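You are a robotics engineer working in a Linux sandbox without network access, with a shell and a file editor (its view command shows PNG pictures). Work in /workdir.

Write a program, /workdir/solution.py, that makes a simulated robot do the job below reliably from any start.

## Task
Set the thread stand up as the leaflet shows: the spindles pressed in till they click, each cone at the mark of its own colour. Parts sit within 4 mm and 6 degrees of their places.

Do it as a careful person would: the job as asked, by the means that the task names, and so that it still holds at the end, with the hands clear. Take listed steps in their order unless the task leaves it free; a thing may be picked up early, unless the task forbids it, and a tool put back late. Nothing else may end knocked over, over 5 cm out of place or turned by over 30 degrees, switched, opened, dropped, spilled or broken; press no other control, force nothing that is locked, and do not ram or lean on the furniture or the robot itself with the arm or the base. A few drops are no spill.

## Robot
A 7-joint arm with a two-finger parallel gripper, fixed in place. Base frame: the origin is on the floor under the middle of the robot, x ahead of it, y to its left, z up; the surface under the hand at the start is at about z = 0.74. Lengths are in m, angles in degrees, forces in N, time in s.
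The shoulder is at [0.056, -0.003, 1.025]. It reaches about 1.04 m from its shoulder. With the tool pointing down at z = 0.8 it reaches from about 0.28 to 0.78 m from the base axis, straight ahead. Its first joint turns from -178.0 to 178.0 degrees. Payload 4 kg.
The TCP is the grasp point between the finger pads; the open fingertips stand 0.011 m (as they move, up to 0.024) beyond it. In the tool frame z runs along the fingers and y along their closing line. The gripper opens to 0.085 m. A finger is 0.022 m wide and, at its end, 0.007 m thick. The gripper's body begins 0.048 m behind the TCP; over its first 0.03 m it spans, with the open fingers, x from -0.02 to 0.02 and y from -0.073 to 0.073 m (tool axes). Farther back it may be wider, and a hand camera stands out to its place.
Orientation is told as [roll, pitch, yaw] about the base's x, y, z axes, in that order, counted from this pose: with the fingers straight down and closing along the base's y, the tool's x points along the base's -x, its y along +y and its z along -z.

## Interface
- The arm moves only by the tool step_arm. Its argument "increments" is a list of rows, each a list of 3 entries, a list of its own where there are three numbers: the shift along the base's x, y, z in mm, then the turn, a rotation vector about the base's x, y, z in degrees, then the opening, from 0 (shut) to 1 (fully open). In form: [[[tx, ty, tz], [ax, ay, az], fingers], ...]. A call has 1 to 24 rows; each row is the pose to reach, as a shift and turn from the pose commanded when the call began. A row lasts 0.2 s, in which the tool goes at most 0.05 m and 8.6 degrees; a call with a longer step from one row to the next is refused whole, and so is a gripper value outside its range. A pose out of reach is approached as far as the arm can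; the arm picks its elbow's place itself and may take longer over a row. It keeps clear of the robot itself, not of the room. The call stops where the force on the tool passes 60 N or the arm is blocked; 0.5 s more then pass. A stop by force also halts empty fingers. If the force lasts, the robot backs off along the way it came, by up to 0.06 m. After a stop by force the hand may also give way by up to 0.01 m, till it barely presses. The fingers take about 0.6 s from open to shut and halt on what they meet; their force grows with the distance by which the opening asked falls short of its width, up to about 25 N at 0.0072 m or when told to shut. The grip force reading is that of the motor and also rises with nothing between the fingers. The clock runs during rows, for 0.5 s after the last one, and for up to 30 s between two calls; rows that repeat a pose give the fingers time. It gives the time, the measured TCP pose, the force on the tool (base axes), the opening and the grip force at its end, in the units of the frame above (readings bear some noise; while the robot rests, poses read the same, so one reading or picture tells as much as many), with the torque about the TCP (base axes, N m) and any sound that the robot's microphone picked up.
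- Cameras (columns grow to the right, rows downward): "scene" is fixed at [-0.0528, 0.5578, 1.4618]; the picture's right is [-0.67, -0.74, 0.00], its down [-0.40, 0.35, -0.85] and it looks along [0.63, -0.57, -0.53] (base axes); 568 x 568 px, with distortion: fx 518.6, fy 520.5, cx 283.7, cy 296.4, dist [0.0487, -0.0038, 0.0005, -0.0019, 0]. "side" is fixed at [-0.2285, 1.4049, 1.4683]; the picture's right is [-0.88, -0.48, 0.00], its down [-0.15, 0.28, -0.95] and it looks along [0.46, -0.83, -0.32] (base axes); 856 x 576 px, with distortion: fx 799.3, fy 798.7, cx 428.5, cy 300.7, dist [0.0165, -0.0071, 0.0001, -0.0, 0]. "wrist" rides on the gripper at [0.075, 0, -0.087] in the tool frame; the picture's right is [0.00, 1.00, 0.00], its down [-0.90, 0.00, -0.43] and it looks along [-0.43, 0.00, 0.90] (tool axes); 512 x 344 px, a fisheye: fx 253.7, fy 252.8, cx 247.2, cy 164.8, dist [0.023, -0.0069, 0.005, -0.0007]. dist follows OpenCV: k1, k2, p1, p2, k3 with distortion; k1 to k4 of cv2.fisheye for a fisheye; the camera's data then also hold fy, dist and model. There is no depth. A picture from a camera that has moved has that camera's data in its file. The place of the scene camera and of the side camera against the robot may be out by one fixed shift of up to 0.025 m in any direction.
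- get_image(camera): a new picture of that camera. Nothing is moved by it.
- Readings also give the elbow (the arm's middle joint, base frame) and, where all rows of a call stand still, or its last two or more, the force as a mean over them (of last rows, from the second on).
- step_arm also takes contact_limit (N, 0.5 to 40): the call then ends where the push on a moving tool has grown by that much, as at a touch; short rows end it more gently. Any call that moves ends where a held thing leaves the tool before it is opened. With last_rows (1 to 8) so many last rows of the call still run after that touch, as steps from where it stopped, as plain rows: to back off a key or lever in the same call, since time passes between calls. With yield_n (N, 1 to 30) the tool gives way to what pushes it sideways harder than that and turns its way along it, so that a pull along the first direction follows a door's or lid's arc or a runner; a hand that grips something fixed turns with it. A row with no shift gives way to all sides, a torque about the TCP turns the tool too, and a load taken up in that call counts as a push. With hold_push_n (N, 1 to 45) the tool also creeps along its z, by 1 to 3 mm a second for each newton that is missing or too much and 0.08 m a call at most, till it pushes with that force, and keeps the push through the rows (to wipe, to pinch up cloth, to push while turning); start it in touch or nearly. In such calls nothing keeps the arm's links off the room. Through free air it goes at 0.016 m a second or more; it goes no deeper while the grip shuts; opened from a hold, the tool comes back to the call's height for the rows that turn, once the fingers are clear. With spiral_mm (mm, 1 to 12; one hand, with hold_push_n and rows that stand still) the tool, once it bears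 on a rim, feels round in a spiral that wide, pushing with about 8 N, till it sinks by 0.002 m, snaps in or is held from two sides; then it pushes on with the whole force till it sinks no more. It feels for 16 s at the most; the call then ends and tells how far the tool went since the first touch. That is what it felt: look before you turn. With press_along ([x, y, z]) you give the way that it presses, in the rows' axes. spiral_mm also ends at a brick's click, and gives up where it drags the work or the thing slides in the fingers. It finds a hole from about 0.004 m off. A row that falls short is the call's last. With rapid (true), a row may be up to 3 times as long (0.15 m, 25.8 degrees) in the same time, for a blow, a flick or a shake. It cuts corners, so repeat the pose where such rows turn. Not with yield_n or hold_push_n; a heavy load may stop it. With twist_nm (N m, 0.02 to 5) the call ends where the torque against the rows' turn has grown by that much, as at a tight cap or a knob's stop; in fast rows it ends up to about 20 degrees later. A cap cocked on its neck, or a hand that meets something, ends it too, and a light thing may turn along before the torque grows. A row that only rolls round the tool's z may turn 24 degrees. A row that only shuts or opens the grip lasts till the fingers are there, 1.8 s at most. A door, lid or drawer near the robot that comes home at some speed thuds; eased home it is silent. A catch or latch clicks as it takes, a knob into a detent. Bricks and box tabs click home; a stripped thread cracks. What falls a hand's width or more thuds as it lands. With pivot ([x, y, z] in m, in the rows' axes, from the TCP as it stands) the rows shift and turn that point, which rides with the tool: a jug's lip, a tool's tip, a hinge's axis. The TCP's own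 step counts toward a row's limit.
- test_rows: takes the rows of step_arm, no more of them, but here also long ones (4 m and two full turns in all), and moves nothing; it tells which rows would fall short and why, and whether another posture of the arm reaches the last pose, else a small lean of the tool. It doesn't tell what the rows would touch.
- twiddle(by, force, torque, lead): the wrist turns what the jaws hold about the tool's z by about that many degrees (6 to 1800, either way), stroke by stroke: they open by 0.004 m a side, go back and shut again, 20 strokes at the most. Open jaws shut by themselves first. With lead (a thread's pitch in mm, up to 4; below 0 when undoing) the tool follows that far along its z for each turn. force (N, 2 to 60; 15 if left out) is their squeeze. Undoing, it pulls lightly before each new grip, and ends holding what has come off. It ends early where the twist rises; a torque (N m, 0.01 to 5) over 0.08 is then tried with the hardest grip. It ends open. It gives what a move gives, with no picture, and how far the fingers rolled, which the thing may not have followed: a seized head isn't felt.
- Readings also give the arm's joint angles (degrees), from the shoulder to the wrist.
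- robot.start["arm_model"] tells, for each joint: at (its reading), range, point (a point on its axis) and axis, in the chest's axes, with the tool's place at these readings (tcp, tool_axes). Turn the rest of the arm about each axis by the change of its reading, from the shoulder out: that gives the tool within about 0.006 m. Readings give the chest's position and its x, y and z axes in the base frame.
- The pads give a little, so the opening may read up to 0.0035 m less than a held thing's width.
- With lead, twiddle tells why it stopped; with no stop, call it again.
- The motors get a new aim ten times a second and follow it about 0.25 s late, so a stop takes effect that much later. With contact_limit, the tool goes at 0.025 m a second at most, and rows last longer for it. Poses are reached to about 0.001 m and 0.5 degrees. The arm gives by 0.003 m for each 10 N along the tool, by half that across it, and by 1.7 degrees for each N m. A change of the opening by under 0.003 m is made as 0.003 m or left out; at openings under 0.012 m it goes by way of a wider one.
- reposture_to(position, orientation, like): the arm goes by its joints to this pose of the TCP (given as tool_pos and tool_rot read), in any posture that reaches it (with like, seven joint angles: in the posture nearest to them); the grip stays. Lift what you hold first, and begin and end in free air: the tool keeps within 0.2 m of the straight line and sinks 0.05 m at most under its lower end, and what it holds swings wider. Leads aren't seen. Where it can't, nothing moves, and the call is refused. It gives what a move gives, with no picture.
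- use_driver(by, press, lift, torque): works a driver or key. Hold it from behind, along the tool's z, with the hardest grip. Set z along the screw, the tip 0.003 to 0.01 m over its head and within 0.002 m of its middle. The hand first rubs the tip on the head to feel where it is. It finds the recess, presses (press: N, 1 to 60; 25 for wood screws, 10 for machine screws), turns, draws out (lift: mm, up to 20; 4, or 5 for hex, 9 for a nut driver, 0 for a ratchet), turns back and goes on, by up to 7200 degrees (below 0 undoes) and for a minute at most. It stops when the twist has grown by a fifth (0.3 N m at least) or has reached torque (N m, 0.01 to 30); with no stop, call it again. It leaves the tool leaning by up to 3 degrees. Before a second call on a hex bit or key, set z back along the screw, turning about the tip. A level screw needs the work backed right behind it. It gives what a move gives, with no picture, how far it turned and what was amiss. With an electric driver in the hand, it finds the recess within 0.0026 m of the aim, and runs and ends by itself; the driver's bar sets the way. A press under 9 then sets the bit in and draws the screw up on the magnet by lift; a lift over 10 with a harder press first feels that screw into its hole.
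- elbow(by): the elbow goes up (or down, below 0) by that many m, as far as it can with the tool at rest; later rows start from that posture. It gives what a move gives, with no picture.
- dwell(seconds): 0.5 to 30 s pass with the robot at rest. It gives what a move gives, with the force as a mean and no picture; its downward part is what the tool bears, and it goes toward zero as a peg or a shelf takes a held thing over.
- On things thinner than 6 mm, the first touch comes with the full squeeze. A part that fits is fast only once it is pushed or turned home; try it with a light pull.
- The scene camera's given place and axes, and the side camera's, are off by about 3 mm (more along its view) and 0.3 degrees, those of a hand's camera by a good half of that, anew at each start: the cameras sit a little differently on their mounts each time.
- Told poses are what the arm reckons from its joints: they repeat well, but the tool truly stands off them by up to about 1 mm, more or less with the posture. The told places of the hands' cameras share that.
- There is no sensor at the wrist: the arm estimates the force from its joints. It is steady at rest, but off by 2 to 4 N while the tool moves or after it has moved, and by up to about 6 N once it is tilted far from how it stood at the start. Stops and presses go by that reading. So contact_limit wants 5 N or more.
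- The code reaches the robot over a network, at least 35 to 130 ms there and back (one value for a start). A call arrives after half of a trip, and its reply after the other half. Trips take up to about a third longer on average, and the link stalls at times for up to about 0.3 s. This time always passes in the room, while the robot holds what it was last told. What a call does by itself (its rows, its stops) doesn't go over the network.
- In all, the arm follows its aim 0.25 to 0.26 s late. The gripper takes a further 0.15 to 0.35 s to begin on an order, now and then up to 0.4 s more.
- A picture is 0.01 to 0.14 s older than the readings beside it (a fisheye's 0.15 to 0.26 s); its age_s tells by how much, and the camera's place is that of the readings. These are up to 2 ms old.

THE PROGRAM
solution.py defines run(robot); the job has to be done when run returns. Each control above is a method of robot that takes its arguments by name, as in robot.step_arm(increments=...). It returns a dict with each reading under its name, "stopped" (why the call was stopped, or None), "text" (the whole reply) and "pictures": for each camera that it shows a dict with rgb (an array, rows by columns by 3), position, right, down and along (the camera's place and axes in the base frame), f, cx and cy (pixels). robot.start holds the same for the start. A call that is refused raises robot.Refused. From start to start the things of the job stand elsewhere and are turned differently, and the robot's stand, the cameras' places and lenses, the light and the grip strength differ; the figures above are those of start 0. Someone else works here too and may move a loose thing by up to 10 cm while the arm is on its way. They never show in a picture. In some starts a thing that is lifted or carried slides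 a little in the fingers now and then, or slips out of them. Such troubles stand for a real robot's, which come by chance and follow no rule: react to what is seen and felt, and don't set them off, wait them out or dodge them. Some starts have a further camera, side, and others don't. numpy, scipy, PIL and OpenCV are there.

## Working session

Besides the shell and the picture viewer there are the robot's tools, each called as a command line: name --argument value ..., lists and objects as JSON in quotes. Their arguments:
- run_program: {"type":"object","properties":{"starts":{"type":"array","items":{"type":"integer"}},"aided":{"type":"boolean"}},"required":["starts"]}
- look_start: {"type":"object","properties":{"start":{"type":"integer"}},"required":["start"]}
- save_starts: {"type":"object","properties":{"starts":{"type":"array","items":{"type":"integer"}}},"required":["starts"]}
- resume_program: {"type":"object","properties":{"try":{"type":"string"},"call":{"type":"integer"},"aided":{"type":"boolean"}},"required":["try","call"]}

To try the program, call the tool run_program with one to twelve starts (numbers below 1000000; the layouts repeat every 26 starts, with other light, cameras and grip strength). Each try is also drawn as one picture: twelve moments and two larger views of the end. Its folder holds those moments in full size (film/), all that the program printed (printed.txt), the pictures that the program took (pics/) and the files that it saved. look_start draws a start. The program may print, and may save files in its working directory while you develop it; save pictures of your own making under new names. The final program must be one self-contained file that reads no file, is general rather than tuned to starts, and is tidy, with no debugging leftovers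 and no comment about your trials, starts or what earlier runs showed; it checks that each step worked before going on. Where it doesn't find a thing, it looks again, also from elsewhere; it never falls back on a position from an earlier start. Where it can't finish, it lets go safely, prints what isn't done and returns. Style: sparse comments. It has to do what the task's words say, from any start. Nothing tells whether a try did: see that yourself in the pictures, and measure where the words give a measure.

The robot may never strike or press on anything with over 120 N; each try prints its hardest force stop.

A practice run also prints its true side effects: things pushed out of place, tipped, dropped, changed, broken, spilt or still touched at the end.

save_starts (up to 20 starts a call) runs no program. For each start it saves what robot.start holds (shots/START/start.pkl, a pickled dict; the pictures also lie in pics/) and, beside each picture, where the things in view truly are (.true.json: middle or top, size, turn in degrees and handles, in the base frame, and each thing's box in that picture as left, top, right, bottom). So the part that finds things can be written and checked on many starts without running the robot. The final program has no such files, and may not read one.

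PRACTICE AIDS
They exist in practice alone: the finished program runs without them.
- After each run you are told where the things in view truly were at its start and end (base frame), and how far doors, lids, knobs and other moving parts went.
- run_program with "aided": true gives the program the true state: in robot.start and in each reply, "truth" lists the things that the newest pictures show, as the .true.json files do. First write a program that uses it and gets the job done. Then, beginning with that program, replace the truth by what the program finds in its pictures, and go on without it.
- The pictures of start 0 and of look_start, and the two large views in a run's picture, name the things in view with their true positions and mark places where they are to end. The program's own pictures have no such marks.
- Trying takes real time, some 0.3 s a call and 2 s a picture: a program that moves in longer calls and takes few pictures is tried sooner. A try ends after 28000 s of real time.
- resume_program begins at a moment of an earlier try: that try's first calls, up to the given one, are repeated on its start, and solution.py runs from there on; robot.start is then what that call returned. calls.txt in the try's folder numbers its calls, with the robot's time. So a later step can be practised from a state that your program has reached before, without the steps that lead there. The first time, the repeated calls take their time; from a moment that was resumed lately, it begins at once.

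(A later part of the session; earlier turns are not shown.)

```bash
cd /workdir && cat src/10_geometry.py src/20_view.py src/30_shapes.py src/40_fitting.py
```

```text
"""Sets up the thread stand: spindles, felt pads, cone holders, cones, mast and thread guide."""
import collections
import contextlib
import functools
import itertools

import cv2
import numpy as np
from scipy.spatial.transform import Rotation

TABLE = 0.74
EX, EY, UP = np.eye(3)
TOOL_DOWN = np.diag([-1.0, 1.0, -1.0])


def unit(v):
    v = np.asarray(v, float)
    return v / (np.linalg.norm(v, axis=-1, keepdims=True) + 1e-12)


def norm(v):
    return float(np.linalg.norm(v))


def turn(rotvec):
    return Rotation.from_rotvec(rotvec).as_matrix()


def rotvec(R):
    return Rotation.from_matrix(R).as_rotvec()


def rot_z(degrees):
    c, s = np.cos(np.radians(degrees)), np.sin(np.radians(degrees))
    return np.array([[c, -s, 0], [s, c, 0], [0, 0, 1]])


def rot_y(degrees):
    c, s = np.cos(np.radians(degrees)), np.sin(np.radians(degrees))
    return np.array([[c, 0, s], [0, 1, 0], [-s, 0, c]])


def heading(v):
    return float(np.degrees(np.arctan2(v[1], v[0])))


def angle(a, b):
    return float(np.degrees(np.arccos(np.clip(unit(a) @ unit(b), -1, 1))))


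def wrap(degrees, period=360):
    return (degrees + period / 2) % period - period / 2


def align(a, b):
    """The shortest rotation that takes direction a to direction b."""
    return turn(unit(np.cross(a, b)) * np.radians(angle(a, b)))


def tool_rotation(yaw, lean):
    """Fingers lean from straight down toward yaw; for lean > 0 the camera is below them."""
    return rot_z(yaw) @ rot_y(-lean) @ TOOL_DOWN


class Pose:
    def __init__(self, p, R=np.eye(3)):
        self.p, self.R = np.array(p, float), np.array(R, float)

    def __matmul__(self, other):
        if isinstance(other, Pose):
            return Pose(self.p + self.R @ other.p, self.R @ other.R)
        return np.asarray(other, float) @ self.R.T + self.p

    def inverse(self):
        return Pose(-self.R.T @ self.p, self.R.T)

    def shifted(self, by):
        return Pose(self.p + by, self.R)

    def at_height(self, z):
        return Pose([self.p[0], self.p[1], z], self.R)

    def toward(self, other, share):
        return Pose(self.p + share * (other.p - self.p), turn(share * rotvec(other.R @ self.R.T)) @ self.R)

    @property
    def axis(self):
        return self.R[:, 2]

    @property
    def yaw(self):
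        return heading(self.R[:, 0])

    @property
    def tilt(self):
        return angle(self.axis, UP)


def fingertip(gap):
    """How far the fingertips stand beyond the TCP at this opening."""
    return float(np.interp(gap, [0.02, 0.04, 0.06, 0.085], [0.024, 0.0222, 0.0187, 0.011]))


def finger_boxes(gap):
    """Convex pieces of both fingers as corner points in the tool frame."""
    y, z = gap / 2, fingertip(gap)
    pieces = [(0.011, [(y, z), (y + 0.007, z), (y + 0.008, z - 0.038), (y, z - 0.038)]),
              (0.008, [(y + 0.007, z - 0.017), (y + 0.014, z - 0.021), (y + 0.017, z - 0.04), (y + 0.007, z - 0.04)]),
              (0.0135, [(y + 0.002, z - 0.038), (y + 0.016, z - 0.038), (y + 0.033, z - 0.051), (y + 0.03, z - 0.061),
                        (y + 0.002, z - 0.05)]),
              (0.0195, [(y + 0.001, z - 0.042), (y + 0.013, z - 0.04), (0.021, -0.079), (0.006, -0.079)]),
              (0.0135, [(y + 0.021, z - 0.05), (y + 0.033, z - 0.052), (0.071, -0.085), (0.04, -0.09)])]
    return [np.array([(sx * x, side * a, b) for a, b in section for sx in (-1, 1)])
            for x, section in pieces for side in (-1, 1)]


def ramp(x, low, high):
    return np.clip((x - low) / (high - low), 0, 1)


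def sample(image, uv):
    uv = uv.astype(np.float32)
    return cv2.remap(image, uv[..., 0], uv[..., 1], cv2.INTER_LINEAR, borderMode=cv2.BORDER_CONSTANT)


class Lens:
    """What is learnt about the hand camera: its true seat on the hand and its colour cast."""

    def __init__(self):
        self.mount = np.zeros(6)
        self.balance = np.ones(3, np.float32)

    def whiten(self, views):
        """Takes the palest pixels, those of the base and the leaflet, to be white."""
        pixels = np.vstack([view.shot["rgb"].reshape(-1, 3) for view in views])
        pixels = pixels[pixels.max(1) < 250]
        white = pixels[pixels[:, 2] >= np.percentile(pixels[:, 2], 96)].mean(0)
        self.balance = (white.mean() / white).astype(np.float32)
        for view in views:
            view.refresh()


class View:
    """A picture of the hand camera with its geometry and its colour maps."""

    def __init__(self, shot, lens, tool, gap):
        self.shot, self.lens, self.tool, self.gap = shot, lens, tool, gap
        u, _, vt = np.linalg.svd(np.array([shot["right"], shot["down"], shot["along"]], float).T)
        self.told = Pose(shot["position"], u @ vt)
        self.focal = np.array([shot["f"], shot.get("fy", shot["f"])])
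        self.centre = np.array([shot["cx"], shot["cy"]])
        self.k = np.array(shot["dist"], float)
        self.refresh()

    def place(self):
        self.eye = self.told @ Pose(self.lens.mount[:3], turn(self.lens.mount[3:]))

    def refresh(self):
        self.place()
        self.rgb = cv2.GaussianBlur(self.shot["rgb"].astype(np.float32) * self.lens.balance / 255, (0, 0), 0.6)
        self.free = self.unmasked()
        self.level = float(np.percentile(self.rgb.max(2)[self.free > 0], 60))
        self.hsv = cv2.cvtColor(self.rgb, cv2.COLOR_RGB2HSV)
        self.maps = {}

    def stretch(self, t):
        k, t2 = self.k, t * t
        return 1 + t2 * (k[0] + t2 * (k[1] + t2 * (k[2] + t2 * k[3])))

    def project(self, points):
        q = (points - self.eye.p) @ self.eye.R
        r = np.hypot(q[..., 0], q[..., 1]) + 1e-12
        t = np.minimum(np.arctan2(r, q[..., 2]), 1.5)
        return q[..., :2] * (t * self.stretch(t) / r)[..., None] * self.focal + self.centre

    def ray(self, uv):
        m = (np.asarray(uv, float) - self.centre) / self.focal
        t = d = np.linalg.norm(m, axis=-1) + 1e-12
        for _ in range(6):
            t = d / self.stretch(t)
        return np.concatenate([m * (np.sin(t) / d)[..., None], np.cos(t)[..., None]], -1) @ self.eye.R.T

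    def hit(self, uv, z):
        ray = self.ray(uv)
        return self.eye.p + ray * ((z - self.eye.p[2]) / np.minimum(ray[..., 2], -1e-3))[..., None]

    def pixel_size(self, point):
        return norm(point - self.eye.p) / self.focal[0]

    def sees(self, points):
        return sample(self.free, self.project(np.atleast_2d(points))[None])[0] > 0.99

    def unmasked(self):
        """1 where the picture shows the room rather than the hand or the lens's rim."""
        h, w = self.shot["rgb"].shape[:2]
        mask = np.zeros((h, w), np.uint8)
        cv2.circle(mask, tuple(int(c) for c in self.centre), int(1.08 * self.focal[0]), 1, -1)
        palm = np.array(list(itertools.product((-0.02, 0.02), (-0.045, 0.045), (-0.064, -0.075))))
        share = np.linspace(0, 1, 7)[:, None, None, None]
        for corners in finger_boxes(self.gap) + [palm]:
            lines = (share * corners[:, None] + (1 - share) * corners[None]).reshape(-1, 3)
            hull = cv2.convexHull(np.round(self.project(self.tool @ lines)).astype(np.int32))
            cv2.fillConvexPoly(mask, hull, 0)
        return cv2.erode(mask, np.ones((3, 3), np.uint8)).astype(np.float32)

    def paint(self, name):
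        """How surely each pixel has this colour, from 0 to 1."""
        if name not in self.maps:
            hue, sat, val = self.hsv[..., 0], self.hsv[..., 1], self.hsv[..., 2] / self.level
            if name == "black":
                sure = ramp(val, 0.55, 0.38) * ramp(sat * val, 0.17, 0.12)
            elif name == "vivid":
                sure = ramp(sat, 0.25, 0.4)
            elif name == "metal":
                sure = ramp(sat * val, 0.31, 0.22) * ramp(val, 0.25, 0.4)
            elif name == "white":
                sure = ramp(val, 0.55, 0.7) * ramp(sat, 0.28, 0.18)
            else:
                middle, spread, pale = HUES[name]
                sure = ramp(np.abs(wrap(hue - middle)), spread + 2.5, spread - 2.5) * ramp(sat, pale - 0.08, pale + 0.08)
                sure *= ramp(val, 0.1, 0.16)
            self.maps[name] = (sure * self.free).astype(np.float32)
        return self.maps[name]

    def grain(self):
        """Strength and direction of the picture's edges, as the two parts of the doubled angle."""
        if "grain" not in self.maps:
            gx, gy = (cv2.Sobel(self.rgb, -1, *d) / 4 for d in ((1, 0), (0, 1)))
            terms = [cv2.GaussianBlur(t.sum(2), (0, 0), 0.8) for t in (gx * gx - gy * gy, 2 * gx * gy, gx * gx + gy * gy)]
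            faint = 0.08 * (self.rgb.mean(2) + 0.2 * self.level)
            self.maps["grain"] = np.dstack(terms[:2]) * (self.free / (terms[2] + faint ** 2))[..., None]
        return self.maps["grain"]

    def blobs(self, name, z, least, most):
        """Places at height z of the patches of one colour whose area lies between least and most."""
        mask = cv2.morphologyEx((self.paint(name) > 0.5).astype(np.uint8), cv2.MORPH_OPEN, np.ones((2, 2), np.uint8))
        _, _, stats, middles = cv2.connectedComponentsWithStats(mask)
        places = self.hit(middles[1:] - 0.5, z)
        areas = stats[1:, cv2.CC_STAT_AREA] * (np.linalg.norm(places - self.eye.p, axis=1) / self.focal[0]) ** 2
        return [p for p, a in zip(places, areas) if least < a < most and on_table(p)]


HUES = {"teal": (185, 25, 0.25), "pink": (332, 17, 0.27), "red": (359, 13, 0.25), "yellow": (52, 13.5, 0.45),
        "brass": (45, 11, 0.55)}


def on_table(p):
    return (0.25 < p[..., 0]) & (np.hypot(p[..., 0], p[..., 1]) < 1.0)


class Solid:
    """A box with rounded corners, a cylinder or a frustum that stands along z."""

    def __init__(self, paint, z, radius=0.0, half=(0.0, 0.0), at=(0.0, 0.0), hollow=False, rims=(True, True)):
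        self.paint, self.z, self.hollow, self.rims = paint, z, hollow, rims
        self.radius = np.broadcast_to(radius, 2).astype(float)
        self.half, self.at = np.array(half, float), np.array(at, float)

    def distance(self, points):
        low, high = self.z
        z = points[..., 2]
        q = np.abs(points[..., :2] - self.at) - self.half
        side = np.linalg.norm(np.maximum(q, 0), axis=-1) + np.minimum(q.max(-1), 0) - np.interp(z, self.z, self.radius)
        end = np.maximum(low - z, z - high) - (0.001 if self.hollow else 0)
        return np.hypot(np.maximum(side, 0), np.maximum(end, 0)) + np.minimum(np.maximum(side, end), 0)

    def ring(self, end):
        r = self.radius[end]
        arc = np.linspace(0, 90, 1 if r == 0 else 7) if self.half.any() else np.arange(0, 90, 7.5)
        corners = [self.half * sign + r * rot_z(90 * k + a)[:2, 0]
                   for k, sign in enumerate(((1, 1), (-1, 1), (-1, -1), (1, -1))) for a in arc]
        return np.column_stack([corners + self.at, np.full(len(corners), self.z[end])])

    def edges(self):
        """Rows of point, stretch of edge, the normals of the two faces that meet there, and whether it is sharp."""
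        rings = self.ring(0), self.ring(1)
        walls = unit(np.cross(np.roll(rings[0], -1, 0) - rings[0], rings[1] - rings[0])) * (-1 if self.hollow else 1)
        lines = [(a, b, wall, cap, True) for ring, cap, shown in zip(rings, (-UP, UP), self.rims) if shown
                 for a, b, wall in zip(ring, np.roll(ring, -1, 0), walls)]
        if self.z[1] - self.z[0] > 0.004 and not self.hollow:
            lines += [(a, b, one, other, one @ other < 0.5) for a, b, one, other in zip(*rings, walls, np.roll(walls, 1, 0))]
        rows = []
        for a, b, one, other, sharp in lines:
            n = int(np.clip(norm(b - a) / 0.003 + 0.37, 1, 40))
            rows += [np.r_[a + (b - a) * (i + 0.5) / n, (b - a) / n, one, other, sharp] for i in range(n)]
        return np.array(rows)


def patch(paint, z, radius=0.0, half=(0.0, 0.0), at=(0.0, 0.0)):
    """A mark or a blind hole on an upper face."""
    return Solid(paint, (z - 1e-4, z), radius, half, at, rims=(False, True))


class Shape:
    def __init__(self, *solids):
        self.solids = [solid for solid in solids if solid.z[1] - solid.z[0] > 0.001]
        edges = [solid.edges() for solid in solids]
        self.paints = np.repeat([solid.paint for solid in solids], [len(e) for e in edges])
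        self.edges = np.vstack(edges)
        self.height = max(solid.z[1] for solid in solids)
        self.middle = np.array([0, 0, self.height / 2])
        self.size = np.linalg.norm(self.edges[:, :3] - self.middle, axis=1).max()
        _, spread = np.unique(np.round(self.edges[:, :3] / 0.008), axis=0, return_index=True)
        self.skin = self.edges[spread, :3]

    def distance(self, points):
        d = np.min([s.distance(points) for s in self.solids if not s.hollow], axis=0)
        return np.max([d] + [-s.distance(points) for s in self.solids if s.hollow], axis=0)

    def hides(self, points, eye):
        """Whether this shape stands between the points and the eye, all in its own frame."""
        ways = unit(eye - points)
        nearest = ((self.middle - points) * ways).sum(1)
        near = np.linalg.norm(points + ways * nearest[:, None] - self.middle, axis=1) < self.size
        steps = np.maximum(nearest[near] - self.size, 0)[:, None] + np.geomspace(0.001, min(2 * self.size, 0.2), 24)
        near[near] = (self.distance(points[near, None] + ways[near, None] * steps[..., None]) < -0.0003).any(1)
        return near


COLOURS = ("yellow", "pink", "teal")
SLOTS = (-0.1, 0.0, 0.1)
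PLATE, MARK_X, SOCKET_X, SOCKET_TOP, EYE_X = 0.02, -0.039, 0.06, 0.047, -0.058
UPPER, LOWER = dict(rims=(False, True)), dict(rims=(True, False))

BASE = Shape(Solid("white", (0, PLATE), 0.02, (0.0449, 0.1298), (0.014, 0), **UPPER),
             Solid("any", (PLATE, SOCKET_TOP), half=(0.0137, 0.0137), at=(SOCKET_X, 0), **UPPER),
             patch("dark", SOCKET_TOP, half=(0.0064, 0.0064), at=(SOCKET_X, 0)),
             *[patch("dark", PLATE, 0.00455, at=(0, y)) for y in SLOTS],
             *[patch("vivid", PLATE, half=(0.008, 0.022), at=(MARK_X, y)) for y in SLOTS])
SPINDLE = Shape(Solid("brass", (0, 0.004), (0.003, 0.0044), **LOWER), Solid("brass", (0.004, 0.014), 0.0044, **UPPER),
                Solid("metal", (0.014, 0.0926), 0.0044, **UPPER), Solid("any", (0.0926, 0.094), (0.0044, 0.0033), **UPPER))
PAD = Shape(Solid("red", (0, 0.006), 0.0243), Solid("red", (0, 0.006), 0.0052, hollow=True))
HOLDER = Shape(Solid("black", (0, 0.045), (0.0157, 0.0119)), patch("dark", 0.045, 0.0049))
MAST = Shape(Solid("metal", (0, 0.25), half=(0.00585, 0.00585)))
LEAFLET = Shape(Solid("white", (0, 0.305), half=(0.001, 0.21)))
RACKS = {"spindle": Shape(Solid("any", (0, 0.02), half=(0.017, 0.03))), "mast": Shape(Solid("any", (0, 0.035), half=(0.018, 0.018)))}


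def cone_shape(colour):
    return Shape(Solid("any", (0, 0.009), 0.0205, **LOWER), Solid(colour, (0.009, 0.0142), (0.021, 0.0271), **LOWER),
                 Solid(colour, (0.0142, 0.0942), (0.0271, 0.0185)), Solid(colour, (0.0942, 0.096), (0.0185, 0.013), **UPPER),
                 Solid("any", (0.096, 0.108), (0.013, 0.0119), **UPPER), patch("dark", 0.108, 0.0088))


def guide_shape(colours):
    return Shape(Solid("black", (0, 0.0235), half=(0.0117, 0.0117)),
                 Solid("black", (0, 0.0072), half=(0.014, 0.005), at=(-0.0255, 0)),
                 Solid("black", (0, 0.0072), half=(0.0044, 0.105), at=(-0.0437, 0)),
                 *[Solid(colour, (0, 0.0062), radius, at=(EYE_X, y), hollow=hollow)
                   for colour, y in zip(colours, SLOTS) for radius, hollow in ((0.0108, False), (0.0048, True))])


def outline(shape, pose, view, screens=()):
    """Visible edge points of a shape: places, pixels, outward picture normals, lengths in pixels and paints."""
    eye = pose.inverse() @ view.eye.p
    points, run, one, other, sharp = np.split(shape.edges, [3, 6, 9, 12], axis=1)
    facing = ((eye - points) * one).sum(1) > 0, ((eye - points) * other).sum(1) > 0
    rim = facing[0] != facing[1]
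    i = np.flatnonzero(rim | (facing[0] & (sharp[:, 0] > 0)))
    i = i[view.sees(pose @ points[i])] if len(i) else i
    i = i[~shape.hides(points[i], eye)]
    for screen, place in screens:
        i = i[~screen.hides((place.inverse() @ pose) @ points[i], place.inverse() @ view.eye.p)]
    places = pose @ points[i]
    uv = view.project(places)
    along = view.project(pose @ (points[i] + run[i] / 10)) - uv
    across = unit(along)[:, ::-1] * (1, -1)
    outward = view.project(pose @ (points[i] + 1e-4 * (one[i] + other[i]))) - uv
    across *= np.where((across * outward).sum(1) < 0, -1, 1)[:, None]
    flat = np.isin(shape.paints[i], ("dark", "vivid"))
    return places, uv, across, 10 * np.linalg.norm(along, axis=1), np.where(rim[i] | flat, shape.paints[i], "crease")


def find_edges(view, uv, across, paints, reach, keep=4):
    """The strongest colour steps along each normal that suit the paint: offsets in pixels and strengths."""
    steps = np.arange(-reach - 3, reach + 3.1, 0.5)
    lines = uv[:, None] + steps[:, None] * across[:, None]
    along = across[:, None, ::-1] * (1, -1)
    before, middle, after = (sample(view.rgb, lines + a * along) for a in (-1.2, 0, 1.2))
    colour = (before + middle + after) / 3
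    grey = colour.mean(-1) + 0.2 * view.level
    step = np.linalg.norm(colour[:, 7:-3] - colour[:, 3:-7], axis=-1)
    peak = (step[:, 1:-1] >= step[:, :-2]) & (step[:, 1:-1] > step[:, 2:])
    at = steps[6:-6] + 0.25 * (step[:, 2:] - step[:, :-2]) / np.maximum(2 * step[:, 1:-1] - step[:, 2:] - step[:, :-2], 1e-6)
    contrast = (step[:, 1:-1] / grey[:, 6:-6]) ** 2
    skew = (np.linalg.norm(after - before, axis=-1)[:, 6:-6] / grey[:, 6:-6]) ** 2
    strength = peak * contrast / (contrast + 3 * skew + 0.08 ** 2) * (sample(view.free, lines)[:, 6:-6] > 0.99)
    deep, inner, outer = np.s_[:, :-12], np.s_[:, 2:-10], np.s_[:, 10:-2]
    for paint in set(paints) - {"any", "crease"}:
        i = paints == paint
        if paint in ("dark", "black"):
            strength[i] *= ramp(grey[i][outer] / grey[i][inner], 1.0, 1.15)
        if paint != "dark":
            sure = sample(view.paint(paint), lines[i])
            lead = np.maximum(sure[deep], sure[inner]) - {"black": 0.3, "metal": 0}.get(paint, 0.9) * sure[outer]
            strength[i] *= 0.05 + 0.95 * np.clip(1.5 * lead, 0, 1)
    order = np.argsort(-strength * np.exp(-0.5 * (steps[6:-6] / reach) ** 2), axis=1)[:, :keep]
    return np.take_along_axis(at, order, 1), np.take_along_axis(strength, order, 1)


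def best_shift(slope, at, strength, weight, prior, blur):
    """The change of the unknowns, in standard deviations, that lays most of the outline on edges."""
    def match(u, width):
        miss = at - (u @ slope.T)[..., None]
        return miss, strength * np.exp(-0.5 * (miss / width) ** 2)

    def merit(u, width):
        return np.log1p(match(u, width)[1].max(-1) / 0.1) @ weight - 0.5 * ((u + prior) ** 2).sum(1)

    u = np.zeros((1, len(prior)))
    if blur > 2:
        tries = np.vstack([u, np.random.default_rng(0).normal(size=(300, len(prior)))])
        u = np.vstack([u, tries[np.argsort(-merit(tries, blur))[:12]]])
    for width in np.geomspace(blur, 1, 9):
        miss, like = match(u, width)
        share = like / (like.sum(-1, keepdims=True) + 0.1) * weight[:, None] / width ** 2
        stiffness = (share.sum(-1)[:, None] * slope.T) @ slope + np.eye(len(prior))
        u = u + np.linalg.solve(stiffness, ((share * miss).sum(-1) @ slope - u - prior)[..., None])[..., 0]
    u = u[np.argmax(merit(u, 1))]
    return u, match(u, 1.3)[1].max(-1)


class Fit:
    """The pose of a shape that best suits the edges in some views, and the share of its outline that they bear out."""

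    def __init__(self, shape, guess, views, shift, tilt, axes=np.eye(3), pivot=None, screens=(), lens=None, rounds=3):
        self.pose, self.support, self.lengths, self.by_view = guess, 0.0, np.zeros(len(views)), np.zeros(len(views))
        pivot = guess @ shape.middle if pivot is None else pivot
        spread = np.r_[np.broadcast_to(shift, 3), np.radians(np.broadcast_to(tilt, 3))]
        if lens:
            spread, mount = np.r_[spread, [0.003] * 3, [0.005] * 3], lens.mount.copy()
        u = np.zeros(len(spread))
        for number in range(rounds):
            rows = [self.measure(shape, view, screens, spread, axes, pivot + axes @ (u * spread)[:3], number) for view in views]
            if not any(rows):
                return
            slope, at, strength, length, across = (np.concatenate(column) for column in zip(*filter(None, rows)))
            blur = np.clip(np.median(np.linalg.norm(slope, axis=1)) / 3, 2.01, 5) if number == 0 else 2
            change, agree = best_shift(slope, at, strength, length / 10, u, blur)
            u += change
            R = turn(axes @ (u * spread)[3:6])
            self.pose = Pose(pivot + axes @ (u * spread)[:3] + R @ (guess.p - pivot), R @ guess.R)
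            if lens:
                lens.mount = mount + (u * spread)[6:]
                for view in views:
                    view.place()
        owner = np.repeat(range(len(views)), [len(row[0]) if row else 0 for row in rows])
        self.lengths = np.bincount(owner, length, len(views))
        for i, total in enumerate(self.lengths + 10):
            mine = length * (owner == i)
            share = agree @ mine / total
            self.by_view[i] = max(0, share - norm((agree - share) * mine @ across) / total)
        self.support = float(self.by_view @ self.lengths / self.lengths.sum())

    @property
    def proof(self):
        """Support that a single picture cannot give by chance."""
        return (self.support + sorted([0, 0, *self.by_view])[-2]) / 2

    def measure(self, shape, view, screens, spread, axes, pivot, number):
        places, uv, across, length, paints = outline(shape, self.pose, view, screens)
        if len(places) < 3:
            return None
        pull = np.stack([((view.project(places + 1e-4 * e) - uv) * across).sum(1) for e in np.eye(3)], 1) / 1e-4
        slope = np.hstack([pull @ axes, np.cross(places - pivot, pull) @ axes,
                           -pull @ view.eye.R, -np.cross(places - view.eye.p, pull) @ view.eye.R])[:, :len(spread)] * spread
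        reach = np.clip(2.5 * np.linalg.norm(slope, axis=1).max(), 4, 40 if number == 0 else 8 if number == 1 else 4)
        at, strength = find_edges(view, uv, across, paints, round(reach))
        noise = np.hypot(0.5, 0.00025 * np.linalg.norm(pull, axis=1))[:, None]
        return slope / noise, at / noise, strength, np.minimum(length, 8) * np.where(paints == "crease", 0.3, 1), across
```

```bash
cd /workdir && cat src/50_finding.py src/80_bench.py
```

```text
class Part:
    """A part of the kit, with its pose where that is known and the place where it was last."""

    def __init__(self, kind, shape, colour=None):
        self.kind, self.shape, self.colour = kind, shape, colour
        self.pose = self.hint = None
        self.tries, self.shunned = 0, []

    @property
    def name(self):
        return f"{self.colour} {self.kind}" if self.colour else self.kind

    @property
    def middle(self):
        return self.pose @ self.shape.middle

    @property
    def round(self):
        return self.kind not in ("mast", "guide")


def resting(shape, middle, tilt, toward, level=TABLE + 0.003):
    """A shape with its top tipped toward a heading, lying on the level under the given place."""
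    R = rot_z(toward) @ rot_y(tilt)
    p = middle - R @ shape.middle
    return Pose([p[0], p[1], level - (shape.skin @ R.T)[:, 2].min()], R)


def refit(part, guess, views, shift, tilt, screens=()):
    """Fits a part near a guess; what is nearly upright is taken to stand."""
    own = 0.01 if part.round else 4
    fit = Fit(part.shape, guess, views, shift, (tilt, tilt, own), guess.R, screens=screens)
    if fit.support and fit.pose.tilt < 4 and part.kind != "pad":
        R = align(fit.pose.axis, UP) @ fit.pose.R
        upright = Pose(fit.pose @ part.shape.middle - R @ part.shape.middle, R)
        again = Fit(part.shape, upright, views, 0.0015, (0.5, 0.5, own), upright.R, screens=screens, rounds=2)
        return again if again.support > fit.support - 0.03 else fit
    return fit


def distinct(places, apart):
    kept = []
    for p in places:
        if all(norm((p - q)[:2]) > apart for q in kept):
            kept.append(p)
    return kept


def rows_of_three(views, z, least, most):
    """Guesses at a thing with three coloured spots in a row: the middle spot's place and the row's heading."""
    guesses = []
    for view in views:
        spots = [(colour, p) for colour in COLOURS for p in view.blobs(colour, z, least, most)]
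        for (one, a), (other, b) in itertools.permutations(spots, 2):
            if one != other and abs(norm(a - b) - 0.1) < 0.012:
                third = any(norm(2 * b - a - p) < 0.02 for _, p in spots)
                guesses.append((not third, Pose(b, rot_z(heading(b - a) - 90))))
                guesses.append((True, Pose(a, rot_z(heading(b - a) - 90))))
    kept = []
    for _, pose in sorted(guesses, key=lambda guess: guess[0]):
        if all(norm(pose.p - other.p) > 0.015 or abs(wrap(pose.yaw - other.yaw)) > 15 for other in kept):
            kept.append(pose)
    return kept[:16]


def find_base(views, screens=()):
    best = None
    for row in rows_of_three(views, TABLE + PLATE, 2.5e-4, 1.2e-3):
        guess = Pose(row @ [-MARK_X, 0, -PLATE], row.R)
        fit = Fit(BASE, guess, views, (0.005, 0.005, 0.002), (0.2, 0.2, 2), screens=screens)
        if fit.support > 0.4 and (best is None or fit.support > best.support):
            best = fit
    return best and Pose([*best.pose.p[:2], TABLE], rot_z(best.pose.yaw))


def find_leaflet(base, views):
    """The leaflet leans behind the stand; the hand has to keep clear of it."""
    fits = [Fit(LEAFLET, base @ Pose([x, y, 0.005], rot_y(30)), views, (0.015, 0.015, 0.002), (0.3, 2, 3))
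            for x in (0.15, 0.18) for y in np.linspace(-0.08, 0.08, 5)]
    return max(fits, key=lambda fit: fit.support).pose


def mark_colours(base, views):
    spots = [base @ [[MARK_X, y + step, PLATE] for step in (-0.012, 0, 0.012)] for y in SLOTS]
    seen = [{colour: sum(sample(v.paint(colour), v.project(points)[None]).sum() for v in views) for colour in COLOURS}
            for points in spots]
    return max(itertools.permutations(COLOURS), key=lambda order: sum(s[c] for s, c in zip(seen, order)))


def ridges(views, points, axis, radius):
    """How much it looks as if a metal rod ran through each point along the axis."""
    total = seen = 0
    for view in views:
        side = radius * unit(np.cross(axis, points - view.eye.p))
        left, right = view.project(points - side), view.project(points + side)
        x, y = np.moveaxis(unit(right - left), -1, 0)
        edge = np.minimum(*[(sample(view.grain(), uv) * np.dstack([x * x - y * y, 2 * x * y])).sum(-1) for uv in (left, right)])
        metal = sample(view.paint("metal"), (left + right) / 2)
        total, seen = total + metal * np.maximum(edge, -0.1), seen + sample(view.free, left) * sample(view.free, right)
    return (total / (seen + 1)).astype(np.float32)


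def peaks(score, count):
    top = np.argwhere((score == cv2.dilate(score, np.ones((9, 9), np.uint8))) & (score > 0.03))
    return [tuple(i) for i in top[np.argsort(-score[tuple(top.T)])[:count]]]


GRID = 0.0025


def table_grid(z):
    x, y = np.meshgrid(np.arange(0.3, 0.86, GRID), np.arange(-0.72, 0.56, GRID), indexing="ij")
    return np.dstack([x, y, np.full(x.shape, z)])


def standing_rods(shape, radius, views, count):
    heights = np.linspace(TABLE + 0.045, TABLE + shape.height - 0.005, 7)
    score = np.mean([ridges(views, table_grid(z), UP, radius) for z in heights], axis=0)
    grid = table_grid(TABLE + 0.006)
    return [Pose(grid[i]) for i in peaks(score, count)]


def lying_rods(shape, radius, views, count):
    grid, scores = table_grid(TABLE + 0.008), []
    reach = int(0.45 * shape.height / GRID)
    headings = np.arange(0, 180, 3)
    for toward in headings:
        way = rot_z(toward) @ EX
        if toward % 15 == 0:
            ridge = ridges(views, grid, rot_z(toward + 6) @ EX, radius)
        line = np.zeros((2 * reach + 1,) * 2, np.float32)
        cv2.line(line, *[tuple(int(round(reach * (1 + k * c))) for c in way[1::-1]) for k in (-1, 1)], 1)
        scores.append(cv2.filter2D(ridge, -1, line / line.sum()))
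    best = np.argmax(scores, axis=0)
    return [resting(shape, grid[i], 90, headings[best[i]]) for i in peaks(np.max(scores, axis=0), count)]


def guesses(part, views, thorough):
    """Poses worth trying for a part, with the doubt in their place and tilt: first as it usually stands, then fallen."""
    shape, around = part.shape, range(0, 360, 30)

    def spots(paint, z, least, most, apart):
        return distinct([p for view in views for p in view.blobs(paint, z, least, most)], apart)

    if part.kind == "guide":
        return [(Pose(row @ [-EYE_X, 0, -0.006], row.R), 0.008, 10 if thorough else 2)
                for z in ((0.03, 0.06, 0.12) if thorough else (0.01,)) for row in rows_of_three(views, TABLE + z, 8e-5, 7e-4)]
    if part.kind == "mast" and not thorough:
        return [(pose @ Pose([0, 0, 0], rot_z(yaw)), 0.003, 1) for pose in standing_rods(shape, 0.0065, views, 6) for yaw in (-30, 0, 30)]
    if part.kind == "mast":
        return [(pose, (0.006, 0.004, 0.02), 4) for pose in lying_rods(shape, 0.0065, views, 12)]
    if part.kind == "spindle" and not thorough:
        return [(pose, 0.003, 1) for pose in standing_rods(shape, 0.0044, views, 24)]
    if part.kind == "spindle":
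        return [(resting(shape, tip + rot_z(a) @ [0.04, 0, 0], 90, a), 0.005, 6)
                for tip in spots("brass", TABLE + 0.008, 3e-5, 2.5e-4, 0.012) for a in range(0, 360, 20)]
    if part.kind == "pad":
        seeds = spots("red", TABLE + 0.015, 3e-4, 4e-3, 0.015)
        if not thorough:
            return [(Pose(p), 0.006, 4) for p in seeds]
        return [(resting(shape, p, tilt, a), 0.008, 15) for p in seeds for tilt in (25, 60) for a in around[::2]]
    if part.kind == "holder":
        seeds = spots("black", TABLE + 0.022, 3e-4, 3e-3, 0.015)
        stances = [(95, a, 10) for a in around] if thorough else [(0, 0, 8), (180, 0, 8)]
        return [(resting(shape, p, tilt, a), 0.006, doubt) for p in seeds for tilt, a, doubt in stances]
    seeds = spots(part.colour, TABLE + (0.035 if thorough else 0.06), 9e-4, 9e-3, 0.025)
    stances = [(96, a, 10) for a in around] + [(45, a, 15) for a in around[::2]] if thorough else [(0, 0, 4)]
    return [(resting(shape, p, tilt, a), 0.011, doubt) for p in seeds for tilt, a, doubt in stances]


Seat = collections.namedtuple("Seat", "kind slot")
# heights of a part's foot over the table where it enters its seat and where it is home, and how far it may stand proud
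Levels = collections.namedtuple("Levels", "entry home proud")
LEVELS = {"spindle": Levels(PLATE, 0.006, 0.004), "pad": Levels(0.1, PLATE, 0.015), "holder": Levels(0.1, 0.026, 0.004),
          "cone": Levels(0.1, 0.026, 0.004), "mast": Levels(SOCKET_TOP, PLATE, 0.004), "guide": Levels(0.27, 0.252, 0.005)}
SEATS = [Seat(kind, slot) for kind in LEVELS for slot in ((None,) if kind in ("mast", "guide") else range(3))]


def post_seat(seat):
    """The seat of the spindle or mast that stands at this one."""
    return Seat("mast" if seat.slot is None else "spindle", seat.slot)


def stroke(seat):
    return LEVELS[seat.kind].entry - LEVELS[seat.kind].home


class Bench:
    """What is known about the things on the table."""

    def __init__(self):
        self.base = self.leaflet = self.colours = None
        self.parts, self.racks, self.voids, self.mounted = [], [], [], {}

    def unpack(self, base, views):
        self.base, self.colours = base, mark_colours(base, views)
        self.parts = ([Part("cone", cone_shape(colour), colour) for colour in COLOURS]
                      + [Part(kind, shape) for kind, shape in (("holder", HOLDER), ("pad", PAD)) for _ in SLOTS]
                      + [Part("guide", guide_shape(self.colours)), Part("mast", MAST)]
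                      + [Part("spindle", SPINDLE) for _ in SLOTS])

    def things(self, but=None):
        known = [(part.shape, part.pose) for part in self.parts if part is not but]
        return [(shape, pose) for shape, pose in known + self.racks + [(BASE, self.base), (LEAFLET, self.leaflet)] if pose]

    def screens(self, point, but=None, reach=0.13):
        """The parts that may hide something at this point."""
        return [(part.shape, part.pose) for part in self.parts
                if part.pose and part is not but and norm((part.middle - point)[:2]) < reach]

    def suited(self, seat):
        """The loose parts that belong in a seat."""
        return [part for part in self.parts if part.kind == seat.kind and part not in self.mounted.values()
                and (not part.colour or part.colour == self.colours[seat.slot])]

    def describe(self, seat):
        place = f" at the {self.colours[seat.slot]} mark" if self.colours and seat.slot is not None else ""
        return seat.kind + place

    def entry(self, seat):
        """The pose of a part that is about to enter its seat."""
        post = self.mounted.get(post_seat(seat))
        if post and seat != post_seat(seat):
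            spot = post.pose @ [0, 0, post.shape.height]
        else:
            spot = self.base @ ([SOCKET_X, 0, 0] if seat.slot is None else [0, SLOTS[seat.slot], 0])
        return Pose(spot, self.base.R).at_height(TABLE + LEVELS[seat.kind].entry)

    def home(self, seat):
        return self.entry(seat).at_height(TABLE + LEVELS[seat.kind].home)

    def in_line(self, part, seat):
        """Whether a part stands upright in or over its seat."""
        return (part.pose is not None and norm((part.pose.p - self.home(seat).p)[:2]) < 0.004 and part.pose.tilt < 10
                and (part.kind != "guide" or abs(wrap(part.pose.yaw - self.base.yaw)) < 10))

    def seated(self, part, seat):
        return self.in_line(part, seat) and part.pose.p[2] - self.home(seat).p[2] < LEVELS[seat.kind].proud

    def move_base(self, pose):
        change, self.base = pose @ self.base.inverse(), pose
        for part in self.mounted.values():
            part.pose = change @ part.pose

    def track_base(self, views, screens=()):
        """Measures the stand again; False if the views show that it is not where it was."""
        screens = self.screens(self.base.p, reach=0.2) + list(screens)
        for doubt in (1, 4):
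            fit = Fit(BASE, self.base, views, (0.002 * doubt, 0.002 * doubt, 0.0003), (0.05, 0.05, 0.5 * doubt), screens=screens)
            if fit.lengths.max() < 250:
                return True
            if fit.support > 0.35:
                self.move_base(Pose([*fit.pose.p[:2], TABLE], rot_z(fit.pose.yaw)))
                return True
        return False

    def track(self, part, guess, views, shift, tilt):
        """Measures a part near a guess, and forgets its place if it is not there."""
        fit = refit(part, guess, views, shift, tilt, self.screens(guess.p, but=part))
        part.pose = fit.pose if (fit.proof if len(views) > 1 else fit.support) > 0.2 else None
        part.hint = guess @ part.shape.middle
        return fit

    def true_up(self, seat, post, views, screens):
        """Measures how a spindle or the mast leans in its hole."""
        guess = Pose(self.home(seat).p, post.pose.R)
        fit = Fit(post.shape, guess, views, 0.0003, (0.7, 0.7, 0.01 if post.round else 1), pivot=guess.p, screens=screens)
        if fit.support > 0.25:
            post.pose = fit.pose

    def taken(self, shape, pose):
        """Whether a thing of this shape and pose would lie within a known one or under the leaflet."""
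        points = pose @ shape.skin
        behind, along, _ = self.leaflet.inverse() @ (pose @ shape.middle)
        if behind > -0.003 and abs(along) < 0.22:
            return True
        inside = np.zeros(len(points), bool)
        for other, place in self.things():
            if norm(place @ other.middle - pose @ shape.middle) < other.size + shape.size and other not in RACKS.values():
                inside |= other.distance(place.inverse() @ points) < (-0.003 if other is BASE else 0.004)
        return inside.mean() > 0.4

    def detect(self, views, lost, fallen=True):
        """Looks through the views for these parts, first as they usually stand, then fallen."""
        for thorough, name in itertools.product({False, fallen}, dict.fromkeys(part.name for part in lost)):
            alike = [part for part in lost if part.name == name and not part.pose]
            fits = [self.try_guess(alike[0], views, *guess) for guess in guesses(alike[0], views, thorough)] if alike else []
            for fit in sorted(filter(None, fits), key=lambda fit: -fit.proof):
                if alike and self.credible(alike[0], fit, 0.25 if thorough else 0.2):
                    alike.pop().pose = fit.pose

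    def credible(self, part, fit, least):
        """Whether a fit shows a real part; where a nearer look has found nothing, it takes more to believe it."""
        middle = fit.pose @ part.shape.middle
        doubts = sum(name == part.name and norm(place - middle) < 0.02 for name, place in self.voids)
        floor = (fit.pose @ part.shape.skin)[:, 2].min() - TABLE
        return fit.proof > least + 0.1 * doubts and -0.006 < floor < 0.11 and not self.taken(part.shape, fit.pose)

    def forget(self, part):
        """Marks a part as having to be looked for, first where it was thought to be."""
        part.hint, part.pose = part.middle, None

    def try_guess(self, part, views, guess, shift, tilt):
        middle = guess @ part.shape.middle
        if self.taken(part.shape, guess) and BASE.distance(self.base.inverse() @ middle) > 0.004:
            return None
        if BASE.distance(self.base.inverse() @ (middle * (1, 1, 0) + (TABLE + 0.01) * UP)) < 0:
            guess = guess.shifted((PLATE - 0.003) * UP)
        near = sorted((view for view in views if view.sees(middle)[0]), key=lambda view: view.pixel_size(middle))[:4]
        return refit(part, guess, near, shift, tilt) if len(near) > 1 else None

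    def note_racks(self):
        """Spindles and mast that stand at the outset do so in racks."""
        for kind, rack in RACKS.items():
            poses = [part.pose for part in self.parts if part.kind == kind and part.pose and part.pose.tilt < 5]
            for pose in poses:
                row = max((other.p - pose.p for other in poses), key=norm)
                self.racks.append((rack, Pose(pose.p, rot_z(heading(row) + 90 if row.any() else pose.yaw))))
```

```bash
cd /workdir && cat src/60_arm.py src/70_planning.py src/75_choices.py
```

```text
SHOULDER = np.array([0.06, 0.0, 1.025])
UPPER_ARM, FOREARM, WRIST = 0.4208, 0.3143, 0.3095
JOINT_LIMITS = np.array([170, 120, 165, 138, 160, 110, 166])
FULL_GAP = 0.085


class Setback(Exception):
    """A step did not work out, but may be tried again."""


def azimuth(p):
    return heading(p - SHOULDER)


def forearm_at(joints):
    upper = rot_z(joints[0]) @ rot_y(joints[1])
    return Pose(SHOULDER + UPPER_ARM * upper[:, 2], upper @ rot_z(-joints[2]) @ rot_y(joints[3]))


def tool_at(joints):
    hand = rot_z(-joints[4]) @ rot_y(joints[5]) @ rot_z(180 - joints[6])
    return forearm_at(joints) @ Pose(FOREARM * UP + WRIST * hand[:, 2], hand)


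def joints_for(tool, swivel, flip):
    """Joint angles for a tool pose with the elbow swung aside by swivel degrees, or None."""
    wrist = tool.p - WRIST * tool.axis - SHOULDER
    span = norm(wrist)
    if not 0.26 < span < UPPER_ARM + FOREARM - 0.016:
        return None
    ahead = wrist / span
    aside = rot_z(heading(ahead)) @ EY
    out = np.cos(np.radians(swivel)) * np.cross(ahead, aside) + np.sin(np.radians(swivel)) * aside
    cosine = (UPPER_ARM ** 2 + span ** 2 - FOREARM ** 2) / (2 * UPPER_ARM * span)
    upper = cosine * ahead + np.sqrt(1 - cosine ** 2) * out
    joints, frame = [], np.eye(3)
    for link, way, sign in ((upper, 1, 1), (wrist - UPPER_ARM * upper, -1, 1), (tool.axis, -1, flip)):
        local = frame.T @ link
        around, bend = heading(sign * local), sign * angle(local, UP)
        joints += [way * around, bend]
        frame = frame @ rot_z(around) @ rot_y(bend)
    joints = np.array(joints + [-heading(frame.T @ -tool.R[:, 0])])
    return joints if (np.abs(joints) < JOINT_LIMITS).all() else None


def posture(tools, near=None):
    """The easiest posture for the first pose from which the others can be reached in a line: its strain and joints."""
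    best = (np.inf, None)
    for flip, swivel in itertools.product((1, -1), (0, -15, 15, -30, 30, -50, 50)):
        strain = abs(swivel) / 30 + (flip < 0) / 2
        if strain > best[0]:
            continue
        chain = [joints_for(tool, swivel, flip) for tool in tools]
        if any(joints is None or np.abs(joints - chain[0]).max() > 70 for joints in chain[:1] + chain):
            continue
        strain += sum(max(0, 20 - abs(joints[5])) / 10 for joints in chain)
        if near is not None:
            strain += np.abs(chain[0] - near).max() / 100
        best = min(best, (strain, chain[0]), key=lambda option: option[0])
    return best


class Arm:
    """The robot's controls, in terms of tool poses."""

    def __init__(self, robot):
        self.robot, self.lens, self.clicked = robot, Lens(), False
        self.note(robot.start)
        self.aim, self.opening = self.tool, self.gap

    def note(self, reply, goal=None):
        R = Rotation.from_euler("xyz", reply["tool_rot"], degrees=True).as_matrix()
        self.tool = Pose(reply["tool_pos"], R @ TOOL_DOWN)
        self.gap, self.joints = reply["finger_gap"], np.array(reply["joint angles"])
        self.stopped = reply.get("stopped") or ""
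        self.clicked |= any(word in str(reply.get("heard")) for word in ("snap", "click"))
        miss = np.inf if goal is None or self.stopped else norm(goal.p - self.tool.p) + 0.1 * norm(rotvec(goal.R @ self.tool.R.T))
        self.aim = goal if miss < 0.0018 else self.tool
        return miss < 0.006

    def move(self, goal, opening=None, step=0.04, rest=1, **options):
        """Goes in a straight line; tells whether the tool got there."""
        self.opening = self.opening if opening is None else opening
        shift, spin = 1000 * (goal.p - self.aim.p), np.degrees(rotvec(goal.R @ self.aim.R.T))
        count = int(np.clip(np.ceil(max(norm(shift) / 1000 / step, norm(spin) / 8)), 1, 24 - rest))
        shares = [min(1, (i + 1) / count) for i in range(count + rest)]
        rows = [[(s * shift).tolist(), (s * spin).tolist(), float(min(1, self.opening / FULL_GAP))] for s in shares]
        return self.note(self.robot.step_arm(increments=rows, **options), goal)

    def fingers(self, opening):
        self.move(self.aim, opening)

    def feel_down(self, force, radius):
        """Presses down and searches in a spiral for a way in."""
        self.move(self.aim, rest=2, hold_push_n=force, spiral_mm=radius, press_along=[0, 0, -1])
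        self.aim = self.tool

    def swing(self, goal, joints):
        """Goes by the joints; tells whether the tool got there."""
        angles = Rotation.from_matrix(goal.R @ TOOL_DOWN).as_euler("xyz", degrees=True)
        try:
            reply = self.robot.reposture_to(position=goal.p.tolist(), orientation=angles.tolist(), like=joints.tolist())
        except self.robot.Refused:
            self.stopped = ""
            return False
        return self.note(reply, goal)

    def look(self):
        return View(self.robot.get_image(camera="wrist")["pictures"]["wrist"], self.lens, self.tool, self.gap)


@functools.lru_cache
def hand_balls(gap):
    """Balls that cover the hand, as rows of centre and radius in the tool frame."""
    balls = []
    for corners in finger_boxes(gap):
        points = np.vstack([(corners + np.roll(corners, k, 0)) / 2 for k in (0, 2)])
        balls += [(*p, 0) for p in points]
    balls += [(0, y, -0.07, 0.021) for y in (-0.03, 0, 0.03)]
    balls += [(0, 0, z, 0.046) for z in np.arange(-0.105, -0.34, -0.03)]
    balls += [(0.08, 0, -0.1, 0.027), (0.05, 0, -0.12, 0.015), (-0.05, 0, -0.11, 0.026)]
    return np.array(balls + [(0.058, y, -0.165, 0.024) for y in (-0.03, 0, 0.03)])


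FOREARM_BALLS = np.array([(0, 0, z, 0.05) for z in np.linspace(0.1, FOREARM, 6)])


def clearance(balls, tools, things):
    """The least room between the things and the balls, carried through these tool poses."""
    points, radii = np.vstack([tool @ balls[:, :3] for tool in tools]), np.tile(balls[:, 3], len(tools))
    room = 0.05
    for shape, pose in things:
        near = np.linalg.norm(points - pose @ shape.middle, axis=1) - radii < shape.size + room
        if near.any():
            room = min(room, (shape.distance(pose.inverse() @ points[near]) - radii[near]).min())
    return room


def lowest(balls, tools):
    return min(((tool @ balls[:, :3])[:, 2] - balls[:, 3]).min() for tool in tools)


def stance_cost(tool, lift, gap, things):
    """How awkward it is for the hand to come straight down to this pose; infinite where it cannot."""
    strain, joints = posture([tool, tool.shifted(lift * UP)])
    balls = hand_balls(gap)
    if strain == np.inf or lowest(balls[balls[:, 2] < -0.03], [tool]) < TABLE + 0.02:
        return np.inf
    room = min(clearance(balls, [tool.shifted(z * UP) for z in np.linspace(0, lift, 5)], things),
               clearance(FOREARM_BALLS, [forearm_at(joints)], things) - 0.015)
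    return np.inf if room < 0.003 else strain + 300 * max(0, 0.018 - room)


def bearing_cost(tool):
    """The hand works best with its camera on the robot's side."""
    return abs(wrap(heading(tool.R @ EY) - 90 - azimuth(tool.p) - 25)) / 60


def cheapest(options, extra):
    """Of (cost, option) pairs, the one whose cost with extra(option) is least, as such a pair."""
    best = (np.inf, None)
    for cost, option in sorted(options, key=lambda pair: pair[0]):
        if cost >= best[0]:
            break
        best = min(best, (cost + extra(option), option), key=lambda pair: pair[0])
    return best


# heights: where on its axis a part is gripped; bite: how far the fingertips pass that point; lean: of the hand to that axis
Grip = collections.namedtuple("Grip", "heights bite width opening lean")
GRIPS = {"spindle": Grip((0.08, 0.068), 0.022, 0.009, 0.03, 15),
         "pad": Grip((0.003,), 0.007, 0.0465, 0.066, 20),
         "holder": Grip((0.028,), 0.012, 0.028, 0.048, 15),
         "cone": Grip((0.07, 0.082), 0.014, 0.045, 0.066, 15),
         "mast": Grip((0.23, 0.165), 0.022, 0.012, 0.036, 20),
         "guide": Grip((0.015,), 0.008, 0.024, 0.044, 15)}
Grasp = collections.namedtuple("Grasp", "pose held height lean")


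def grasps(part):
    """The ways to take a part between the fingers, each with its cost."""
    grip, shape = GRIPS[part.kind], part.shape
    poses = [part.pose]
    if part.kind in ("mast", "pad"):
        poses.append(part.pose @ Pose([0, 0, shape.height], rot_y(180)))
    rolls = {"guide": (0,), "mast": (0, 90, 180, 270)}.get(part.kind, range(0, 360, 10))
    floor = (part.pose @ shape.skin)[:, 2].min()
    if part.kind == "pad" and TABLE + 0.011 < floor < TABLE + 0.018:
        floor = TABLE + 0.006
    for pose, roll in itertools.product(poses, rolls):
        if part.round and pose.tilt > 20:
            pose = Pose(pose.p, rot_z(heading(pose.axis)) @ rot_y(pose.tilt))
        pose = pose @ Pose([0, 0, 0], rot_z(roll))
        for (rank, height), lean in itertools.product(enumerate(grip.heights), range(-175, 180, 5)):
            R = pose.R @ tool_rotation(0, lean)
            if -R[2, 2] < 0.6 or (part.kind == "guide" and not 0 <= lean <= 45):
                continue
            point = pose @ [0, 0, height]
            dip = 0.011 * abs(R[2, 0]) + (grip.width / 2 + 0.007) * abs(R[2, 1])
            bite = min(grip.bite, (point[2] - floor - 0.001 - dip) / -R[2, 2])
            if bite + 0.011 * abs(R[2, 0]) < 0.0015 or (part.kind == "pad" and bite < 0.0005):
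                continue
            tool = Pose(point - (fingertip(grip.width) - bite) * R[:, 2], R)
            cost = abs(abs(lean) - grip.lean) / 15 + 2 * (lean < 0) + 3 * abs(R[2, 1]) + 150 * (grip.bite - bite)
            sideways = pose.tilt > 45
            cost += (rank != (sideways and part.kind != "cone")) + bearing_cost(tool) * (0.3 if sideways else 1)
            yield cost, Grasp(pose, tool.inverse() @ pose, height, lean)


def route(start, joints, goal, goal_joints, balls, things):
    """Poses with their joints by which the arm can swing to the goal, clear of all things and fairly low."""
    room = min(0.02, clearance(balls, [start, goal], things) - 0.002)
    floor = min(TABLE + 0.05, lowest(balls, [start, goal]) - 0.003)

    def aside(tool, height, radius):
        out = (tool.p - SHOULDER) * (1, 1, 0)
        return tool.at_height(max(tool.p[2], height)).shifted(-unit(out) * max(0, norm(out) - radius))

    def clear(a, qa, b, qb):
        errors = a.p - tool_at(qa).p, b.p - tool_at(qb).p
        shares = np.linspace(0, 1, int(max(norm(b.p - a.p) / 0.012, np.abs(qb - qa).max() / 4)) + 3)
        tools = [tool_at(qa + s * (qb - qa)).shifted((1 - s) * errors[0] + s * errors[1]) for s in shares]
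        return (lowest(balls, tools) > floor and clearance(balls, tools, things) > room
                and clearance(FOREARM_BALLS, [forearm_at(qa + s * (qb - qa)) for s in shares], things) > 0.015)

    low = min(start.p[2], goal.p[2])
    for rise, radius in sorted(itertools.product((0, 0.04, 0.08, 0.13, 0.19, 0.26, 0.34), (1, 0.52, 0.42)),
                               key=lambda way: way[0] + (0.06 if way[1] < 1 else 0) + (0.03 if way[1] < 0.5 else 0)):
        path = [(start, joints)]
        for end, inward in ((start, 1), (start, radius), (goal, radius), (goal, 1)):
            stop = aside(end, low + rise, inward)
            if min(norm(stop.p - path[-1][0].p), norm(stop.p - goal.p)) > 0.01:
                _, q = posture([stop], joints if end is start else goal_joints)
                path += [(stop, q)] if q is not None else []
        path.append((goal, goal_joints))
        if all(clear(*a, *b) for a, b in zip(path, path[1:])):
            return path[1:]
    return None


def headroom(shape, pose, tool, least=0.0):
    """How far the hand has to rise for its fingertips to be above a part."""
    return max(0.05, least, (pose @ shape.skin)[:, 2].max() - (tool @ [0, 0, fingertip(0)])[2] + 0.018)


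def tool_for(held, pose, spin):
    return pose @ Pose([0, 0, 0], rot_z(spin)) @ held.inverse()


def placement(part, held, pose, rise, things):
    """The easiest way to bring a held part down to a pose: its cost, the turn about the part's axis and the drop left."""
    spins = {"guide": (0,), "mast": (0, 90, 180, 270)}.get(part.kind, range(0, 360, 10))
    drops = (0.002, 0.005, 0.008, 0.012, 0.018, 0.026) if part.kind == "pad" else (0,)
    gap, options = GRIPS[part.kind].opening, []
    for spin, drop in itertools.product(spins, drops):
        tool = tool_for(held, pose.shifted(drop * UP), spin)
        if tool.axis[2] < -0.4 and lowest(hand_balls(gap), [tool]) > TABLE:
            lean = max(0, angle(tool.axis, -UP) - 35)
            options.append((bearing_cost(tool) + lean / 15 + 300 * drop + 3 * abs(tool.R[2, 1]), (spin, drop)))

    def extra(option):
        tool = tool_for(held, pose.shifted(option[1] * UP), option[0])
        return stance_cost(tool, headroom(part.shape, pose, tool, rise), gap, things)

    return cheapest(options, extra)


def parking(part, held, base, things):
    """The best bare spot before the stand to set a part down for a new grip: its cost and the part's pose there."""
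    stances = [(0, 0, 0)] if part.kind in ("pad", "holder", "cone", "guide") else []
    if part.kind not in ("pad", "guide"):
        tilt = 96 if part.kind in ("holder", "cone") else 90
        stances += [(cost, tilt, way * toward) for cost, toward in ((2, 90), (3, 120), (3, 60)) for way in (1, -1)]
    skin, options = np.column_stack([part.shape.skin, np.zeros(len(part.shape.skin))]), []
    for (cost, tilt, toward), x, y in itertools.product(stances, (-0.14, -0.21), (0, -0.07, 0.07)):
        spot = base @ [x, y, 0]
        pose = resting(part.shape, spot, tilt, azimuth(spot) + toward, TABLE)
        if clearance(skin, [pose], things) > 0.03:
            options.append((cost + 5 * abs(y) - 2 * x, pose))
    return cheapest(options, lambda pose: placement(part, held, pose, 0, things)[0])


def choose_grasp(part, rise, things, onward):
    """The best grasp, given what the rest will cost with the part held so; None if there is none."""
    gap, known = GRIPS[part.kind].opening, {}

    def extra(grasp):
        tool = grasp.pose @ grasp.held.inverse()
        key = grasp.height, grasp.lean, round(grasp.held.p[2] / 0.003)
        if known.get(key) == np.inf:
            return np.inf
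        lift = headroom(part.shape, grasp.pose, tool, rise)
        cost = stance_cost(tool, lift, gap, things)
        way_down = [tool.shifted(z * UP) for z in np.linspace(0, lift, 5)]
        if cost == np.inf or clearance(hand_balls(gap), way_down, [(part.shape, grasp.pose)]) < 0.003:
            return np.inf
        if key not in known:
            known[key] = onward(grasp.held)
        return cost + known[key] + 2 * sum(norm(rotvec(tool.R @ other.R.T)) < 0.3 for other in part.shunned)

    return cheapest(grasps(part), extra)[1]
```

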